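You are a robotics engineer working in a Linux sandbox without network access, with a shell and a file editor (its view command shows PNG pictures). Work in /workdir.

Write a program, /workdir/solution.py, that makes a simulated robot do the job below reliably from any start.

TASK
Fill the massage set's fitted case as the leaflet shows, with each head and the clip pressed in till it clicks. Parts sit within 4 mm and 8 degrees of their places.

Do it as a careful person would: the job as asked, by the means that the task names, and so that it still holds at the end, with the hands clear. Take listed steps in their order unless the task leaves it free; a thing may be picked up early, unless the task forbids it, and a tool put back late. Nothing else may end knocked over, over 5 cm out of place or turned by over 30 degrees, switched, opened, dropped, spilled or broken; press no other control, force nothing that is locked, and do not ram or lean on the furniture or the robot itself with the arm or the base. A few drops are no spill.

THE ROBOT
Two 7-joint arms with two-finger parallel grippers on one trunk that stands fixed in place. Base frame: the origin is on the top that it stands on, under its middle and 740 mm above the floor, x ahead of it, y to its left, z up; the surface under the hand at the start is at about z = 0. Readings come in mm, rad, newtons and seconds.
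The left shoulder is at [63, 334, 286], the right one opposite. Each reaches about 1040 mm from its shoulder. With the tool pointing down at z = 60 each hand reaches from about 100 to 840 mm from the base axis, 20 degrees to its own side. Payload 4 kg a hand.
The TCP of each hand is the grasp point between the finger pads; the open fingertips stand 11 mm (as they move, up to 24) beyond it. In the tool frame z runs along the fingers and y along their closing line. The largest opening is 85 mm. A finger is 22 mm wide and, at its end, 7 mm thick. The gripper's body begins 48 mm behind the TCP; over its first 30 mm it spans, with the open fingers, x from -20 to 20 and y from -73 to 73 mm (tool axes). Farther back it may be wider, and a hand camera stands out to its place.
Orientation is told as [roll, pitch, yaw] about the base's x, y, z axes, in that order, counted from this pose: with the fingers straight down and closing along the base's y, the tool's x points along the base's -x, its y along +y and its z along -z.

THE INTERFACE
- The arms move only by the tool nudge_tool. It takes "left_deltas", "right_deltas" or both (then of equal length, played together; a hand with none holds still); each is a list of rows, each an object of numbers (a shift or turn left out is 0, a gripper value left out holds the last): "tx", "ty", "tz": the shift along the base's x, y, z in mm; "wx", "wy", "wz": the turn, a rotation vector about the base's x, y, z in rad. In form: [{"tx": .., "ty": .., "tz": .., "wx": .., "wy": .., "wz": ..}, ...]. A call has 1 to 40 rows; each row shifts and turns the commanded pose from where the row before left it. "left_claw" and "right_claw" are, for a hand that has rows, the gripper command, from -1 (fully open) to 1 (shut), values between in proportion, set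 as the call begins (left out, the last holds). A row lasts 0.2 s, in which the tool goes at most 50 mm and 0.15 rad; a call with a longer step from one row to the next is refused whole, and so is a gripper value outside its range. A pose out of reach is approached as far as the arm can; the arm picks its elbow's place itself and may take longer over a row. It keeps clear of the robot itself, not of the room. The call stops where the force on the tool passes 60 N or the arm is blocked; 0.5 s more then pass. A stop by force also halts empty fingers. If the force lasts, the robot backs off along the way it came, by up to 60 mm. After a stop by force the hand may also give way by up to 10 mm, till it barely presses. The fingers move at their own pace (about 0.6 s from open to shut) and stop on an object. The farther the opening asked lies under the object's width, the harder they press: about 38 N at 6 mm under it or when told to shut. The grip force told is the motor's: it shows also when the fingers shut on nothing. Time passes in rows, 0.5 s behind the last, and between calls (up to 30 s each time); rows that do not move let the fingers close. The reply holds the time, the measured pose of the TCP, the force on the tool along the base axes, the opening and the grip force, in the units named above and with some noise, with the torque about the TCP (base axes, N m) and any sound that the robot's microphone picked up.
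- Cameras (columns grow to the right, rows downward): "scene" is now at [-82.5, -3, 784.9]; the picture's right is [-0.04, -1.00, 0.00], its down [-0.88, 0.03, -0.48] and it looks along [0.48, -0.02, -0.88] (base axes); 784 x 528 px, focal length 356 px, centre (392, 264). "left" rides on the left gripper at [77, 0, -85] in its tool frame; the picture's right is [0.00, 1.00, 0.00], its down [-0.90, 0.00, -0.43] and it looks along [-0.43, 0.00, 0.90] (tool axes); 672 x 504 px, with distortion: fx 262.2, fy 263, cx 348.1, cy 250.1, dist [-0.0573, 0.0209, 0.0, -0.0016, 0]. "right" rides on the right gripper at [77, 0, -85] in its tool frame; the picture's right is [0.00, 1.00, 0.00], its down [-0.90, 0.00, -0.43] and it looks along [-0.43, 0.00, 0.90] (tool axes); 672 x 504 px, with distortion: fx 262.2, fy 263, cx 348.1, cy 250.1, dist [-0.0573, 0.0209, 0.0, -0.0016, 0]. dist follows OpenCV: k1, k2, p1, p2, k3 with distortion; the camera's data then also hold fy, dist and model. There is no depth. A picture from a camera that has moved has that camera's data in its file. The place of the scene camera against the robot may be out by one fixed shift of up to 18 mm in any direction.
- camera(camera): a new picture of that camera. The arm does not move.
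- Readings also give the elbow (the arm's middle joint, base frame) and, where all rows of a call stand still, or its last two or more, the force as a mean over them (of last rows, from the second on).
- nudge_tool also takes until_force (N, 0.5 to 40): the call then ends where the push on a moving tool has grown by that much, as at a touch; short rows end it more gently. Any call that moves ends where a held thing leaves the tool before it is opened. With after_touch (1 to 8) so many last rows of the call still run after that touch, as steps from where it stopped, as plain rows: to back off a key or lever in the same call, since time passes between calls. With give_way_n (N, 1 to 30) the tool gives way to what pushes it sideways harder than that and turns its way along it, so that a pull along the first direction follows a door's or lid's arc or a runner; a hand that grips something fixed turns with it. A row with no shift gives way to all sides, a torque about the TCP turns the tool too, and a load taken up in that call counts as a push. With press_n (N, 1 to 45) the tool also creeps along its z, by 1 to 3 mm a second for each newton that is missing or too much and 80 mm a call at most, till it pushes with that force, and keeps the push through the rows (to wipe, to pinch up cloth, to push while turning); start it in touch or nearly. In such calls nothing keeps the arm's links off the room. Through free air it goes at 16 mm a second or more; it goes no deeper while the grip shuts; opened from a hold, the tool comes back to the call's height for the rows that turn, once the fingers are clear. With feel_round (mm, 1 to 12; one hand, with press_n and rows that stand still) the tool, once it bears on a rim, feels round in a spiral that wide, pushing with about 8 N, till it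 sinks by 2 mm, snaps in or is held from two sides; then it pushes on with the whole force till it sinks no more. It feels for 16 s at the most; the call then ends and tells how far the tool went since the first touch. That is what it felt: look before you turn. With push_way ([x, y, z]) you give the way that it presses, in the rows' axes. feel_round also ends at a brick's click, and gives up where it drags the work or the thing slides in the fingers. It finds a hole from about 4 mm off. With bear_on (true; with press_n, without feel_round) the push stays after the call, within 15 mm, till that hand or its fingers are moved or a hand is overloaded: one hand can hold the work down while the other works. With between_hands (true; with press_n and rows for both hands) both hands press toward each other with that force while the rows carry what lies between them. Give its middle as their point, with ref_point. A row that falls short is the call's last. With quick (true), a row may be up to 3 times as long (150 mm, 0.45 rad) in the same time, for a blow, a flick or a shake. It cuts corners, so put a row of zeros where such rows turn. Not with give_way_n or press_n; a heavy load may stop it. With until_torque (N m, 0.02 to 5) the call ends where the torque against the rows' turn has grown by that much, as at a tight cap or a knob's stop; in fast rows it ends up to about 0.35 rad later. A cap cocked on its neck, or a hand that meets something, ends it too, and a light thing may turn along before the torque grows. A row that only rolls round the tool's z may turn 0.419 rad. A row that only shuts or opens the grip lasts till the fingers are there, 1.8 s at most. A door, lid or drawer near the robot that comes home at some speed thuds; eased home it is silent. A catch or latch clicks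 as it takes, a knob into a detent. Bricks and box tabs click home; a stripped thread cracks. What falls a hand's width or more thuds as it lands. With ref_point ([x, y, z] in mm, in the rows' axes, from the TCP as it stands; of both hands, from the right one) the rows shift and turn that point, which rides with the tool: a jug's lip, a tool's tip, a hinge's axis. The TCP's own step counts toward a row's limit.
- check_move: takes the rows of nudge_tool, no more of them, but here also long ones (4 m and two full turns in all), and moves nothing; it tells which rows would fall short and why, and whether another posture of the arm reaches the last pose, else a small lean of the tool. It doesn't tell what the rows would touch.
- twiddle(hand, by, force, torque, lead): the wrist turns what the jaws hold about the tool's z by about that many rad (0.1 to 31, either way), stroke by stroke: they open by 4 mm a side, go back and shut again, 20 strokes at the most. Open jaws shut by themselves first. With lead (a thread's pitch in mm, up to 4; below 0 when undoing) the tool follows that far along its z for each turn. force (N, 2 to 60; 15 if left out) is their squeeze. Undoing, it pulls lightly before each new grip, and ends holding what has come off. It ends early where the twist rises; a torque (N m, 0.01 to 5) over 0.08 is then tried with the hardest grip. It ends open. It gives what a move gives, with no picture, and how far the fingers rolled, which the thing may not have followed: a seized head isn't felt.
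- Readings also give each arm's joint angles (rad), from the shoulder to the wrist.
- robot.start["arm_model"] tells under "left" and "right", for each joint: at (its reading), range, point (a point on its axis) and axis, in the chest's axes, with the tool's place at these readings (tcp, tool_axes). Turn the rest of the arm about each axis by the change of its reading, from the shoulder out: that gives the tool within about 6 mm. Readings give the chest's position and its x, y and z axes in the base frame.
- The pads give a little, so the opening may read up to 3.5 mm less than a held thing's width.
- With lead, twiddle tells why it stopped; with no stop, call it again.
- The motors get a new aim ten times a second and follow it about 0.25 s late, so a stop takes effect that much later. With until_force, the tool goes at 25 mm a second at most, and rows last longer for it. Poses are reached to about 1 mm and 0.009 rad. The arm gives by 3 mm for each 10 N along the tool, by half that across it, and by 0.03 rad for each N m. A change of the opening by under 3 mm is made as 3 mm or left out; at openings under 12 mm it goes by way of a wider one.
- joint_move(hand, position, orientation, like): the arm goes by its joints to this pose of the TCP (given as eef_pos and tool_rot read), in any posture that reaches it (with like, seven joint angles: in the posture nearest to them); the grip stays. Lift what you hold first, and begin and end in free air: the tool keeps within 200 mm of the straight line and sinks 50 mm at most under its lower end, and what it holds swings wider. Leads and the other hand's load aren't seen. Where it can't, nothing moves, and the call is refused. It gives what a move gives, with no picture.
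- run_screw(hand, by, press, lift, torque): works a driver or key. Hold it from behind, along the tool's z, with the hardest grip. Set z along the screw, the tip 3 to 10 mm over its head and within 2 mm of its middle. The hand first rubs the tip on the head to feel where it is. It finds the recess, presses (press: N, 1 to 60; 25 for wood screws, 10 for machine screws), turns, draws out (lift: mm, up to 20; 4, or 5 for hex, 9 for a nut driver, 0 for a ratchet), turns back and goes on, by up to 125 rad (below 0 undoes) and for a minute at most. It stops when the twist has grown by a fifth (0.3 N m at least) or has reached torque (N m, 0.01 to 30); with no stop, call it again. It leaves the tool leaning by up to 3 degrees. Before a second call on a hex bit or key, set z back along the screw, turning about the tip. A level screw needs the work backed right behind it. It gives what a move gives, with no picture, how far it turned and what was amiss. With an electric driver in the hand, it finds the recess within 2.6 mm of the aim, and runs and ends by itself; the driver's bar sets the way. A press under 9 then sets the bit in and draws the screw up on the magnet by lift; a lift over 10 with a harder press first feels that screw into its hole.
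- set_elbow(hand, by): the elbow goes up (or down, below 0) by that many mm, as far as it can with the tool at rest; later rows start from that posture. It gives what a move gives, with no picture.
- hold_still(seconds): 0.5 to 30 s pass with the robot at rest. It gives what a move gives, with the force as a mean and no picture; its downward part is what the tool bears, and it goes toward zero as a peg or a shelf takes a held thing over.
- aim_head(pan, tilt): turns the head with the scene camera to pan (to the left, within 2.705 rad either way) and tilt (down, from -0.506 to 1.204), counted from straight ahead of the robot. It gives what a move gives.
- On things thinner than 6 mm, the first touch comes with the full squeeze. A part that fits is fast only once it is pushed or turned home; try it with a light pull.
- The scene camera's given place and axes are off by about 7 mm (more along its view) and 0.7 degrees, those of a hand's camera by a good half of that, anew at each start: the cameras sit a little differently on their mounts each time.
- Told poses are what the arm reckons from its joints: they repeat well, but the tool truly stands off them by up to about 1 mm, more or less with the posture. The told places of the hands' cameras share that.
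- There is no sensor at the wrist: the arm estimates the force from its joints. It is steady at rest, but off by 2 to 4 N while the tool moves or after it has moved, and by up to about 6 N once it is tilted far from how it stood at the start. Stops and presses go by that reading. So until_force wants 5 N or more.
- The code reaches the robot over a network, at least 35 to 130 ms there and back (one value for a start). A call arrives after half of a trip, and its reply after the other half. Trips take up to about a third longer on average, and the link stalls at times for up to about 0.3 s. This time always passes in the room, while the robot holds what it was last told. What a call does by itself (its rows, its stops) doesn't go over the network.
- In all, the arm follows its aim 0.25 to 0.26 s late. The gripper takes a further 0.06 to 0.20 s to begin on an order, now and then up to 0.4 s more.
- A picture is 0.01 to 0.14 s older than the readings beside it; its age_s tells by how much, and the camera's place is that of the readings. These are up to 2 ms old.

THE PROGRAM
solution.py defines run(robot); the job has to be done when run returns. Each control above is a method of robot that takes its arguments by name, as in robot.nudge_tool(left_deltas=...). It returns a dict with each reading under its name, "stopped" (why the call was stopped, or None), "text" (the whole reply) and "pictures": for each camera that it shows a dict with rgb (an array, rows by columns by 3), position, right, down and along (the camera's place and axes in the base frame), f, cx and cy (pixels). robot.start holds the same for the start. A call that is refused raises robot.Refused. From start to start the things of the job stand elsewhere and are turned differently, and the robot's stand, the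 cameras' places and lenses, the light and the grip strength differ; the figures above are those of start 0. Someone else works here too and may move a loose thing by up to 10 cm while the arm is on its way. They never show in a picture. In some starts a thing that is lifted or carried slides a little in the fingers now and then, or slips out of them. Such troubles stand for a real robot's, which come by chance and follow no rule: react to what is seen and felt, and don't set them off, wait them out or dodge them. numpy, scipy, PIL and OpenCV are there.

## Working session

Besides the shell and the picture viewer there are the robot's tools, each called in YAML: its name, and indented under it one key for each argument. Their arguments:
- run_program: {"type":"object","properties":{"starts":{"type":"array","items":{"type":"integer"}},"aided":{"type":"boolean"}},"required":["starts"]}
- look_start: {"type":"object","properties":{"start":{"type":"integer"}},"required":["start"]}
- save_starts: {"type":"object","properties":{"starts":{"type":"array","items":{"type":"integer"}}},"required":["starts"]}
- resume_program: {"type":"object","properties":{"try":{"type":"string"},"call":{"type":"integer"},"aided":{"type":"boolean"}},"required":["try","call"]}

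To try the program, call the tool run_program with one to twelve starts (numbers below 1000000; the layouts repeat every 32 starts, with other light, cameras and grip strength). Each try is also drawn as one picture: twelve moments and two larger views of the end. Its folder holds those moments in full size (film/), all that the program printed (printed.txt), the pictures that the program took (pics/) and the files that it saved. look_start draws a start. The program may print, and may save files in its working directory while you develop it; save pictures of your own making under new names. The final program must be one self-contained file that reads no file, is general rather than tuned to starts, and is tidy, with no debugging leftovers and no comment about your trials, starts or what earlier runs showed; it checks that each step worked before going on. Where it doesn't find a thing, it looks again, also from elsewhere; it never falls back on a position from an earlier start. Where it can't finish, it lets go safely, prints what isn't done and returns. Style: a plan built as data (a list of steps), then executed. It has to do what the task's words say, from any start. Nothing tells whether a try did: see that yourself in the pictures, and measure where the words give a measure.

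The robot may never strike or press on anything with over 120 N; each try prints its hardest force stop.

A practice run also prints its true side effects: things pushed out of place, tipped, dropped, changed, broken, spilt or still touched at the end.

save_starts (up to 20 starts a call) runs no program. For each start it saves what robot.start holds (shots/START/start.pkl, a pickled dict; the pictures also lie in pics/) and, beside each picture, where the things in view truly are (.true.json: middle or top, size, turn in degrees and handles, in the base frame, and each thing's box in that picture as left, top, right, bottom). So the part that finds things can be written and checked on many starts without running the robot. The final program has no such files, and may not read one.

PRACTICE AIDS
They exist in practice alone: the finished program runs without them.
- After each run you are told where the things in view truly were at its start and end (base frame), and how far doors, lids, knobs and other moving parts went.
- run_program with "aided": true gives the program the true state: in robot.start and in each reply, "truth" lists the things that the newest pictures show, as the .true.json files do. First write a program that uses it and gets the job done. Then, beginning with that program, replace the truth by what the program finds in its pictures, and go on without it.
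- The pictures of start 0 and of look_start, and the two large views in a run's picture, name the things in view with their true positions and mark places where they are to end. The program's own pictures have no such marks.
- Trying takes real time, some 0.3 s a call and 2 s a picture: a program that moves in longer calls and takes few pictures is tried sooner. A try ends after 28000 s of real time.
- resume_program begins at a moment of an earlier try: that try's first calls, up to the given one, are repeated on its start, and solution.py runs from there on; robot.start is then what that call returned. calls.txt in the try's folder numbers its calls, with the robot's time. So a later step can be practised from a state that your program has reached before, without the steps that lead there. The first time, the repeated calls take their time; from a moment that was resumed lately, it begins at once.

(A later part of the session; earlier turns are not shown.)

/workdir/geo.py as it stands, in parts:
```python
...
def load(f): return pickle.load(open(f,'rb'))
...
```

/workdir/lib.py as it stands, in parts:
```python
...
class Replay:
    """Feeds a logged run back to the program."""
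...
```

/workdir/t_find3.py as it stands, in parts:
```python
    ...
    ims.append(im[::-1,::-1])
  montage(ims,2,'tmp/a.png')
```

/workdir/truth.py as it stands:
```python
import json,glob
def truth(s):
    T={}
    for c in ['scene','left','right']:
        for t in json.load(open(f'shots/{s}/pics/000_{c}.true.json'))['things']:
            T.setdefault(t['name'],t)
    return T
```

```bash
cd /workdir && cat src/5_finding.py
```

```text
# ---------------------------------------------------------------------------- finding things

PITCH = 4
XS, YS = np.arange(-100, 860, PITCH), np.arange(-860, 900, PITCH)  # a grid over the table


def lay_out(view, images, level, xs=XS, ys=YS):
    """The view's images as seen from straight above, on a grid at that level."""
    pixels = view.project(np.stack(np.meshgrid(xs, ys, [level], indexing="ij"), -1)[:, :, 0])
    return [sample(image, pixels) for image in images]


@lru_cache(None)
def case_pattern(yaw):
    """The case from above, on the grid: light foam within a dark rim and around dark pockets."""
    pattern, inside = np.zeros((2, 232, 232), np.float32)
    def draw(image, corners, value):
        fine = corners @ turn("z", yaw)[:2, :2].T * 2 / PITCH + 116.5
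        cv2.fillPoly(image, [np.round(16 * fine[:, ::-1]).astype(np.int32)], value, shift=4)
    draw(inside, rectangle(0, 0, 382, 232), 1)
    draw(pattern, FOAM, 1)
    for pocket in POCKETS:
        draw(pattern, pocket, 0)
    pattern = inside * (pattern - smooth(pattern, 8) / np.maximum(smooth(inside, 8), 1e-3))
    return cv2.resize(pattern, (116, 116), interpolation=cv2.INTER_AREA)


def find_case(view, others=(), near=None):
    """The case's fit in the view: anywhere, or turned much like the pose `near` and close to it."""
    light, seen = lay_out(view, [np.log(view.grey + 0.05), view.clear(others)], FOAM_TOP)
    light = seen * np.clip(light - smooth(light * seen, 4) / (smooth(seen, 4) + 1e-3), -0.25, 0.25)
    yaws, within = range(0, 360, 3), 1
    if near is not None:
        yaws = round(yaw_of(near) / 3) * 3 + np.arange(-3, 4, 3)
        within = np.hypot(XS[:, None] - near[0, 3], YS - near[1, 3]) < 50
    guesses = []
    for yaw in yaws:
        score = cv2.filter2D(light, -1, case_pattern(yaw % 360), borderType=cv2.BORDER_CONSTANT) * within
        i, j = np.unravel_index(score.argmax(), score.shape)
        guesses.append((score[i, j], XS[i], YS[j], yaw))
    _, x, y, yaw = max(guesses)
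    return fit_case(shift(x, y) @ turn("z", yaw), [view], others, slack=SEEN_ASKEW)


def calibrate(case, views):
    """The case's pose, and how each camera truly sits against its told pose, from the case's edges."""
    cameras = sorted({view.camera for view in views})
    slack = [[30, 30, 0.05, 2e-4, 2e-4, 0.1]]
    slack += [[20 if camera == "scene" else 6] * 3 + [0.012] * 3 for camera in cameras]
    slack += [[0.6] * 3 + [0.0015] * 3] * len(views)
    stiffness = 1 / np.ravel(slack) ** 2
    moved = np.zeros((len(slack), 6))
    for _ in range(3):
        normal, pull = np.diag(stiffness), -stiffness * moved.ravel()
        here = case @ twist(moved[0])
        for k, view in enumerate(views):
            blocks = [1 + cameras.index(view.camera), 1 + len(cameras) + k]
            view.eye = view.told @ twist(moved[blocks].sum(0))
            seen = fit_case(here, [view], slack=SEEN_ASKEW) if moved.any() else find_case(view, near=here)
            if seen.good():
                edges = case_edges(seen.pose, view, 2)
                slopes = np.zeros((len(edges.points), len(slack), 6))
                slopes[:, 0], slopes[:, blocks] = edges.slopes(here), -edges.slopes(view.eye)[:, None]
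                offsets = edges.offsets + slopes[:, 0] @ untwist(inverse(here) @ seen.pose)
                slopes = slopes.reshape(len(offsets), -1)
                weighted = slopes.T * edges.weights(2) * 4
                normal, pull = normal + weighted @ slopes, pull + weighted @ offsets
        moved += np.linalg.solve(normal, pull).reshape(-1, 6)
    fixes = {camera: twist(moved[1 + k]) for k, camera in enumerate(cameras)}
    for view in views:
        view.eye = view.told @ fixes[view.camera]
    return levelled(case @ twist(moved[0])), fixes


def find_leaflets(views):
    """The poses of the leaflets that stand at the back of the table."""
    feet = np.array(list(product(range(400, 660, 10), range(-1200, 520, 10), (-4, 0, 4))), float)
    turns = Rotation.from_euler("z", feet[:, 2], degrees=True).as_matrix().transpose(0, 2, 1)
    border, inward = (v[np.arange(len(v)) // 4 % 2 == 0] for v in LEAFLET_EDGES)
    inner, outer = ((border + s * inward) @ turns + (feet * (1, 1, 0))[:, None] for s in (7, -7))
    score = np.zeros(len(feet))
    for view in views:
        light = np.log(cv2.dilate(view.grey, np.ones((3, 3))) + 0.05)
        near, far = view.project(inner), view.project(outer)
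        clear = view.clear()
        score += (np.clip(sample(light, near) - sample(light, far), -0.15, 0.15)
                  * sample(clear, near) * sample(clear, far)).sum(1)
    found = []
    for _ in range(2):
        x, y, yaw = feet[score.argmax()]
        T = shift(x, y) @ turn("z", yaw)
        found.append(fit(leaflet_edges, T, views, T, ON_A_SURFACE * (1, 1, 1, 1, 1, 0.2), (9, 7, 5, 3, 3)))
        score[np.abs(feet[:, 1] - y) < 430] = -np.inf
    return [leaflet.pose for k, leaflet in enumerate(found) if k == 0 or leaflet.good(0.4, 15)]


def find_walls(views, others):
    """The x of the back wall and the y of the left one, from the dark seams at their feet."""
    depth, weight = np.zeros((2, 2, len(XS), len(YS)))
    for view in views:
        light, seen = lay_out(view, [np.log(view.grey + 0.05), view.clear(others)], 0)
        seen = cv2.erode(seen, np.ones((9, 9)))
        for axis in (0, 1):
            beside = np.minimum(np.roll(light, 4, axis), np.roll(light, -4, axis))
            depth[axis] += seen * np.clip(beside - light, -0.05, 0.15)
            weight[axis] += seen
    back = np.sum(depth[0], 1) / (np.sum(weight[0], 1) + 150)
    x = XS[np.argmax(back * (XS > 600))]
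    rows = XS < x
    left = np.sum(depth[1][rows], 0) / (np.sum(weight[1][rows], 0) + 60)
    return x, YS[np.argmax(left * (YS > 400))]


def stencils(part, T, eye, spot, pitch, half):
    """For each of the part's colours, weights that are high on its image and low just around it.

    The image is the one cast from the eye onto a level grid, centred on the spot.
    """
    paint = np.zeros((2 * half + 1,) * 2, np.uint8)
    solids = [(carry(T, solid), colour) for solid, colour in part.pieces]
    for points, colour in sorted(solids, key=lambda s: -np.linalg.norm(s[0].mean(0) - eye)):
        cast = eye + (points - eye) * (spot[2] - eye[2]) / np.minimum(points[:, 2:] - eye[2], -1)
        cells = np.round(16 * ((cast - spot)[:, 1::-1] / pitch + half)).astype(np.int32)
        shade = part.colours.index(colour) + 2 if colour in part.colours else 1
        cv2.fillConvexPoly(paint, cv2.convexHull(cells), shade, shift=4)
    ring = (cv2.dilate(paint, np.ones((5, 5))) > 0) & (paint == 0)
    rim = cv2.erode(paint, np.ones((5, 5))) == 0
    inside = [(paint == k + 2) * (1 + 2 * rim) for k in range(len(part.colours))]
    return [(own / (own.sum() + 2) - ring / (ring.sum() + 1)).astype(np.float32) for own in inside]


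class Search:
    """Looks for parts in a set of views, past the things that are known already."""

    def __init__(self, views, others):
        self.views, self.others = views, others
        self.clear = [view.clear(others) for view in views]

    def agreed(self, colour, level):
        """On the grid: which share of the views that see a cell show the colour there, and their number."""
        shown, seen = np.sum([lay_out(view, [view.mask(colour) * clear, clear], level)
                              for view, clear in zip(self.views, self.clear)], 0)
        return shown / np.maximum(seen, 0.7), seen

    def find(self, part, level=0.0, near=None):
        """The part's pose, lying at that level, or None."""
        usual = part.resting((0, 0), 0, part.rests[0], level)
        solid, colour = part.pieces[0]
        share = self.agreed(colour, carry(usual, solid)[:, 2].mean())[0]
        share = smooth(share, part.size / 4 / PITCH) - 0.7 * smooth(share, part.size * 0.8 / PITCH)
        if near is not None:
            share *= np.hypot(XS[:, None] - near[0], YS - near[1]) < 150
        peaks = np.argwhere((share > 0.12) & (share == cv2.dilate(share, np.ones((11, 11)))))
        guesses, tried = [], []
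        for i, j in sorted(peaks, key=lambda cell: -share[tuple(cell)]):
            spot = np.array([XS[i], YS[j], carry(usual, part.middle)[2]])
            if len(tried) < 12 and all(np.linalg.norm(spot - other) > 25 for other in tried):
                tried.append(spot)
                guesses += self.match(part, spot, level)
        best, worth = None, 0.3
        for score, T, views in sorted(guesses, key=lambda guess: -guess[0])[:5]:
            found = fit_part(part, T, views, self.others)
            DEBUG.append((score, found))
            if score * found.share > worth and found.good(0.5, 20):
                best, worth = found.pose, score * found.share
        return best

    def match(self, part, spot, level):
        """The best (score, pose, views) for each way in which the part may rest near that spot."""
        pitch = part.size / 18
        half, reach = 30, 12
        ticks = pitch * np.arange(-half - reach, half + reach + 1)
        patches = []
        for view, clear in zip(self.views, self.clear):
            seen, *masks = lay_out(view, [clear, *map(view.mask, part.colours)], spot[2],
                                   spot[0] + ticks, spot[1] + ticks)
            ray = view.eye[:3, 3] - spot
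            worth = seen[half:-half, half:-half].mean() ** 2 * min(view.focus[0] * ray[2] / (ray @ ray), 0.8)
            if worth > 0.04:
                patches.append((worth, view, [(mask - 0.5) * seen for mask in masks], seen))
        patches = sorted(patches, key=lambda patch: -patch[0])[:4]
        best = []
        for rest in part.rests if patches else ():
            guesses = []
            for yaw in range(0, 360, 12):
                T = part.resting(spot, yaw, rest, level)
                score, total = 0, 0
                for worth, view, masks, seen in patches:
                    for mask, stencil in zip(masks, stencils(part, T, view.eye[:3, 3], spot, pitch, half)):
                        score += worth * cv2.matchTemplate(mask, stencil, cv2.TM_CCORR)
                        total += worth * (0.1 + 0.45 * np.sum(np.abs(stencil) * seen[reach:-reach, reach:-reach]))
                i, j = np.unravel_index(score.argmax(), score.shape)
                guesses.append((score[i, j] / total, shift((i - reach) * pitch, (j - reach) * pitch) @ T))
            best.append((*max(guesses, key=lambda guess: guess[0]), [patch[1] for patch in patches]))
        return best

    def clutter(self):
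        """Boxes around whatever else the views agree to stand on the table."""
        boxes = []
        for level, top in ((12, 32), (40, 62), (65, 90)):
            share, seen = self.agreed(None, level)
            there = cv2.morphologyEx(np.uint8((share > 0.75) & (seen > 1.5)), cv2.MORPH_CLOSE, np.ones((5, 5)))
            cells = np.argwhere(there)
            points = np.c_[XS[cells[:, 0]], YS[cells[:, 1]], np.full(len(cells), 12)]
            for b in (*self.others, *STAND):
                there[tuple(cells[b.distance(points) < 14].T)] = 0
            for outline in cv2.findContours(there, cv2.RETR_EXTERNAL, cv2.CHAIN_APPROX_SIMPLE)[0]:
                (i, j), sides, yaw = cv2.minAreaRect(np.ascontiguousarray(outline[:, 0, ::-1]))
                if min(sides) * PITCH > 8:
                    frame = shift(XS[0] + i * PITCH, YS[0] + j * PITCH, top / 2) @ turn("z", yaw)
                    boxes.append(Box(frame, np.r_[np.array(sides) * PITCH / 2 + 4, top / 2]))
        return boxes


def sight(view, points, others):
    """How well the view shows each point on the table, from 0 to 1."""
    rays = view.eye[:3, 3] - points
    sharpness = view.focus[0] * rays[:, 2] ** 2 / np.linalg.norm(rays, axis=1) ** 3
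    return view.sees(points, others, grow=5) * np.minimum(sharpness / 0.5, 1)


DEBUG = []
```

```bash
cd /workdir && python - <<'E'
import pickle
L=pickle.load(open('runs/011_start1/log.pkl','rb'))
for n,name,kw,r in L:
    if n in (57,58,59,92,93,94,95,96):
        print(n,name,{k:(v if not isinstance(v,list) else (len(v),v[0])) for k,v in kw.items()})
        print({k:v for k,v in r.items() if k not in('truth','pictures','text') and not k.startswith(('right','chest'))})
        if n in (94,): print(r['text'])
print([k for k in L[60][3]])
for n,name,kw,r in L:
    if n in (63,98):
        for t in r['truth']:
            if any(w in t['name'] for w in('gun','clip','case')): print(n,t)
E
```

```text
57 nudge_tool {'left_deltas': (1, {'tx': -1.751398165285707, 'ty': 0.7904763650934115, 'tz': -1.5585135364775482, 'wx': -0.030401310811645533, 'wy': 0.018761254188539068, 'wz': 0.0012810898586005871})}
{'stopped': None, 'clock': 154.4, 'left_eef_pos': [345.4, 182.5, 74.4], 'left_tool_rot': [0.033, -0.018, -3.135], 'left_force': [1.3, -0.1, -4.0], 'left_moment': [0.15, 0.09, 0.05], 'left_finger_gap': 38.1, 'left_grasp_force': 35.6, 'left_joint angles': [0.412, 0.449, -0.033, 2.232, -0.051, 0.463, -0.403], 'left_elbow': [229.0, 261.9, 665.0], "left joints allow a turn about the tool's z of": [4.712, -3.84], 'head pan, tilt': [-0.052, 1.082]}
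58 nudge_tool {'left_deltas': (7, {'tx': 0.0, 'ty': 0.0, 'tz': -4.57142857142857, 'wx': 0.0, 'wy': 0.0, 'wz': 0.0}), 'until_force': 10}
{'stopped': "stopped in row 6 (left hand): the force on the tool changed by as much as was asked; the commanded pose now lies on the row's line, as far along as the tool got", 'clock': 156.3, 'left_eef_pos': [344.5, 182.3, 54.0], 'left_tool_rot': [0.026, -0.012, -3.135], 'left_force': [1.8, -0.4, -2.9], 'left_moment': [0.29, 0.26, 0.1], 'left_finger_gap': 38.1, 'left_grasp_force': 35.6, 'left_joint angles': [0.428, 0.501, -0.024, 2.255, -0.049, 0.386, -0.412], 'left_elbow': [245.9, 251.1, 655.0], "left joints allow a turn about the tool's z of": [4.712, -3.84], 'head pan, tilt': [-0.052, 1.082], 'stopped in row 6 (left hand)': "the force on the tool changed by as much as was asked; the commanded pose now lies on the row's line, as far along as the tool got"}
59 nudge_tool {'left_deltas': (5, {}), 'left_claw': -0.17647058823529416}
{'stopped': None, 'clock': 158.3, 'left_eef_pos': [344.8, 182.2, 54.2], 'left_tool_rot': [0.031, -0.021, -3.135], 'left_force': [0.6, -1.5, 1.5], 'left_mean force': [0.56, -1.4, 1.05], 'left_moment': [0.37, -0.04, 0.22], 'left_finger_gap': 50.0, 'left_grasp_force': 0.0, 'left_joint angles': [0.412, 0.504, -0.035, 2.248, -0.054, 0.394, -0.398], 'left_elbow': [248.1, 254.1, 653.8], "left joints allow a turn about the tool's z of": [4.712, -3.84], 'head pan, tilt': [-0.052, 1.082]}
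92 nudge_tool {'left_deltas': (1, {'tx': -0.1801161442554644, 'ty': -0.09015042928999151, 'tz': 0.2683394259967997, 'wx': 0.008635713457032795, 'wy': -4.75456676019712e-05, 'wz': -0.004773124984624682})}
{'stopped': None, 'clock': 212.0, 'left_eef_pos': [326.0, 182.6, 104.2], 'left_tool_rot': [0.026, 0.012, 1.56], 'left_force': [-0.3, -1.6, 1.5], 'left_moment': [0.14, -0.27, 0.03], 'left_finger_gap': 20.0, 'left_grasp_force': 35.4, 'left_joint angles': [0.466, 0.351, -0.016, 2.238, -0.031, 0.571, 1.126], 'left_elbow': [191.1, 270.0, 681.0], "left joints allow a turn about the tool's z of": [3.316, -5.76], 'head pan, tilt': [-0.052, 1.082]}
93 nudge_tool {'left_deltas': (7, {'tx': 0.0, 'ty': 0.0, 'tz': -4.571428571428571, 'wx': 0.0, 'wy': 0.0, 'wz': 0.0}), 'until_force': 10}
{'stopped': "stopped in row 7 (left hand): the force on the tool changed by as much as was asked; the commanded pose now lies on the row's line, as far along as the tool got", 'clock': 214.0, 'left_eef_pos': [325.7, 182.7, 83.7], 'left_tool_rot': [0.026, 0.005, 1.56], 'left_force': [-0.3, 0.5, 2.8], 'left_moment': [0.03, -0.08, 0.13], 'left_finger_gap': 20.0, 'left_grasp_force': 35.9, 'left_joint angles': [0.473, 0.405, -0.014, 2.26, -0.024, 0.497, 1.117], 'left_elbow': [210.0, 259.2, 672.9], "left joints allow a turn about the tool's z of": [3.316, -5.411], 'head pan, tilt': [-0.052, 1.082], 'stopped in row 7 (left hand)': "the force on the tool changed by as much as was asked; the commanded pose now lies on the row's line, as far along as the tool got"}
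94 nudge_tool {'left_deltas': (18, {'tx': 0.0, 'ty': 0.0, 'tz': -1.9444444444444444, 'wx': 0.0, 'wy': 0.0, 'wz': 0.0}), 'until_force': 28}
{'stopped': "stopped in row 8 (left hand): the force on the tool changed by as much as was asked; the commanded pose now lies on the row's line, as far along as the tool got", 'clock': 216.3, 'left_eef_pos': [325.3, 182.3, 82.1], 'left_tool_rot': [0.023, 0.007, 1.562], 'left_force': [-0.4, 0.7, 1.9], 'left_moment': [-0.01, -0.07, 0.21], 'left_finger_gap': 20.0, 'left_grasp_force': 35.4, 'left_joint angles': [0.475, 0.408, -0.016, 2.265, -0.021, 0.485, 1.11], 'left_elbow': [211.1, 258.9, 672.0], "left joints allow a turn about the tool's z of": [3.316, -5.411], 'head pan, tilt': [-0.052, 1.082], 'heard': 'snap', 'stopped in row 8 (left hand)': "the force on the tool changed by as much as was asked; the commanded pose now lies on the row's line, as far along as the tool got"}
clock: 216.3
left_eef_pos: [325.3, 182.3, 82.1]
left_tool_rot: [0.023, 0.007, 1.562]
left_force: [-0.4, 0.7, 1.9]
left_moment: [-0.01, -0.07, 0.21]
left_finger_gap: 20.0
left_grasp_force: 35.4
left_joint angles: [0.475, 0.408, -0.016, 2.265, -0.021, 0.485, 1.11]
left_elbow: [211.1, 258.9, 672.0]
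right_eef_pos: [391.8, -57.7, 202.8]
right_tool_rot: [-0.007, 0.787, -1.581]
right_force: [0.9, 0.7, 0.5]
right_moment: [-0.31, 0.08, 0.05]
right_finger_gap: 30.0
right_grasp_force: 0.0
right_joint angles: [0.178, 0.374, 0.03, 2.15, -1.148, 0.888, 2.302]
right_elbow: [211.9, -308.1, 676.8]
left joints allow a turn about the tool's z of: [3.316, -5.411]
chest position: [0.0, -0.1, 285.7]
chest axes: [[1.0, 0.0, 0.0], [0.0, 1.0, 0.0], [0.0, 0.0, 1.0]]
head pan, tilt: [-0.052, 1.082]
heard: snap
stopped in row 8 (left hand): the force on the tool changed by as much as was asked; the commanded pose now lies on the row's line, as far along as the tool got
95 nudge_tool {'left_deltas': (5, {}), 'left_claw': 0.3411764705882353}
{'stopped': None, 'clock': 218.1, 'left_eef_pos': [325.7, 183.3, 81.9], 'left_tool_rot': [0.023, 0.007, 1.562], 'left_force': [0.2, 1.7, 0.2], 'left_mean force': [0.26, 1.63, 0.39], 'left_moment': [-0.03, -0.06, 0.22], 'left_finger_gap': 28.1, 'left_grasp_force': 0.1, 'left_joint angles': [0.471, 0.408, -0.016, 2.265, -0.021, 0.485, 1.112], 'left_elbow': [211.1, 258.9, 672.0], "left joints allow a turn about the tool's z of": [3.316, -5.411], 'head pan, tilt': [-0.052, 1.082]}
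96 nudge_tool {'left_deltas': (4, {'tx': 0.02255612224678316, 'ty': -0.09112851508247388, 'tz': 6.073502386897143, 'wx': 0.0, 'wy': 0.0, 'wz': 0.0})}
{'stopped': None, 'clock': 219.5, 'left_eef_pos': [325.7, 183.0, 106.6], 'left_tool_rot': [0.021, 0.007, 1.562], 'left_force': [-0.4, -0.4, -1.1], 'left_moment': [0.08, -0.27, -0.24], 'left_finger_gap': 28.1, 'left_grasp_force': 0.0, 'left_joint angles': [0.469, 0.344, -0.019, 2.238, -0.017, 0.578, 1.107], 'left_elbow': [188.7, 271.0, 682.1], "left joints allow a turn about the tool's z of": [3.491, -5.76], 'head pan, tilt': [-0.052, 1.082]}
['stopped', 'text', 'clock', 'left_eef_pos', 'left_tool_rot', 'left_force', 'left_moment', 'left_finger_gap', 'left_grasp_force', 'left_joint angles', 'left_elbow', 'right_eef_pos', 'right_tool_rot', 'right_force', 'right_moment', 'right_finger_gap', 'right_grasp_force', 'right_joint angles', 'right_elbow', "left joints allow a turn about the tool's z of", 'chest position', 'chest axes', 'head pan, tilt', 'truth', 'pictures']
63 {'name': 'fitted case', 'centre': [370.0, 70.0, 15.0], 'size': [380.0, 230.0, 30.0], 'yaw': -90.0, 'tilt': 0, 'foot_top_z': [0.0, 30.0]}
63 {'name': 'display massage gun', 'centre': [341.0, 149.0, 36.0], 'size': [155.0, 144.0, 48.0], 'yaw': -90.0, 'tilt': 0, 'foot_top_z': [12.0, 60.0]}
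63 {'name': 'holding clip', 'centre': [115.0, 160.0, 10.0], 'size': [82.0, 20.0, 54.0], 'yaw': -109.0, 'tilt': 90, 'foot_top_z': [0.0, 20.0]}
98 {'name': 'fitted case', 'centre': [370.0, 70.0, 15.0], 'size': [380.0, 230.0, 30.0], 'yaw': -90.0, 'tilt': 0, 'foot_top_z': [0.0, 30.0]}
98 {'name': 'display massage gun', 'centre': [341.0, 149.0, 36.0], 'size': [155.0, 144.0, 48.0], 'yaw': -90.0, 'tilt': 0, 'foot_top_z': [12.0, 60.0]}
98 {'name': 'holding clip', 'centre': [325.0, 182.0, 39.0], 'size': [82.0, 20.0, 54.0], 'yaw': 90.0, 'tilt': 0, 'foot_top_z': [12.0, 66.0]}
```

```bash
cd /workdir && cat mont.py && python - <<'E'
from lib import *
R=Replay('011_start1')
ims=[]
for n in (46,50,56,63,87,91,98,119,120,122,126,128):
    if n in R.files:
        im=cv2.imread(R.files[n]); ims.append(cv2.resize(im[120:504,130:560],None,fx=1.15,fy=1.15)); cv2.putText(ims[-1],str(n),(5,25),0,.8,(0,0,255),2)
    else: print('no',n)
h,w=ims[0].shape[:2]
while len(ims)%4: ims.append(np.zeros_like(ims[0]))
cv2.imwrite('tmp/a.png',np.vstack([np.hstack(ims[i:i+4]) for i in range(0,len(ims),4)]))
E
```

```text
import sys,cv2,numpy as np
def montage(ims,cols,out,labels=None):
    h=max(i.shape[0] for i in ims); w=max(i.shape[1] for i in ims)
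    rows=(len(ims)+cols-1)//cols
    M=np.zeros((rows*h,cols*w,3),np.uint8)
    for k,i in enumerate(ims):
        if i.ndim==2: i=np.dstack([i]*3)
        i=np.ascontiguousarray(i)
        if labels: cv2.putText(i,str(labels[k]),(4,16),0,0.55,(0,255,255),2)
        M[k//cols*h:k//cols*h+i.shape[0],k%cols*w:k%cols*w+i.shape[1]]=i
    cv2.imwrite(out,M)
```

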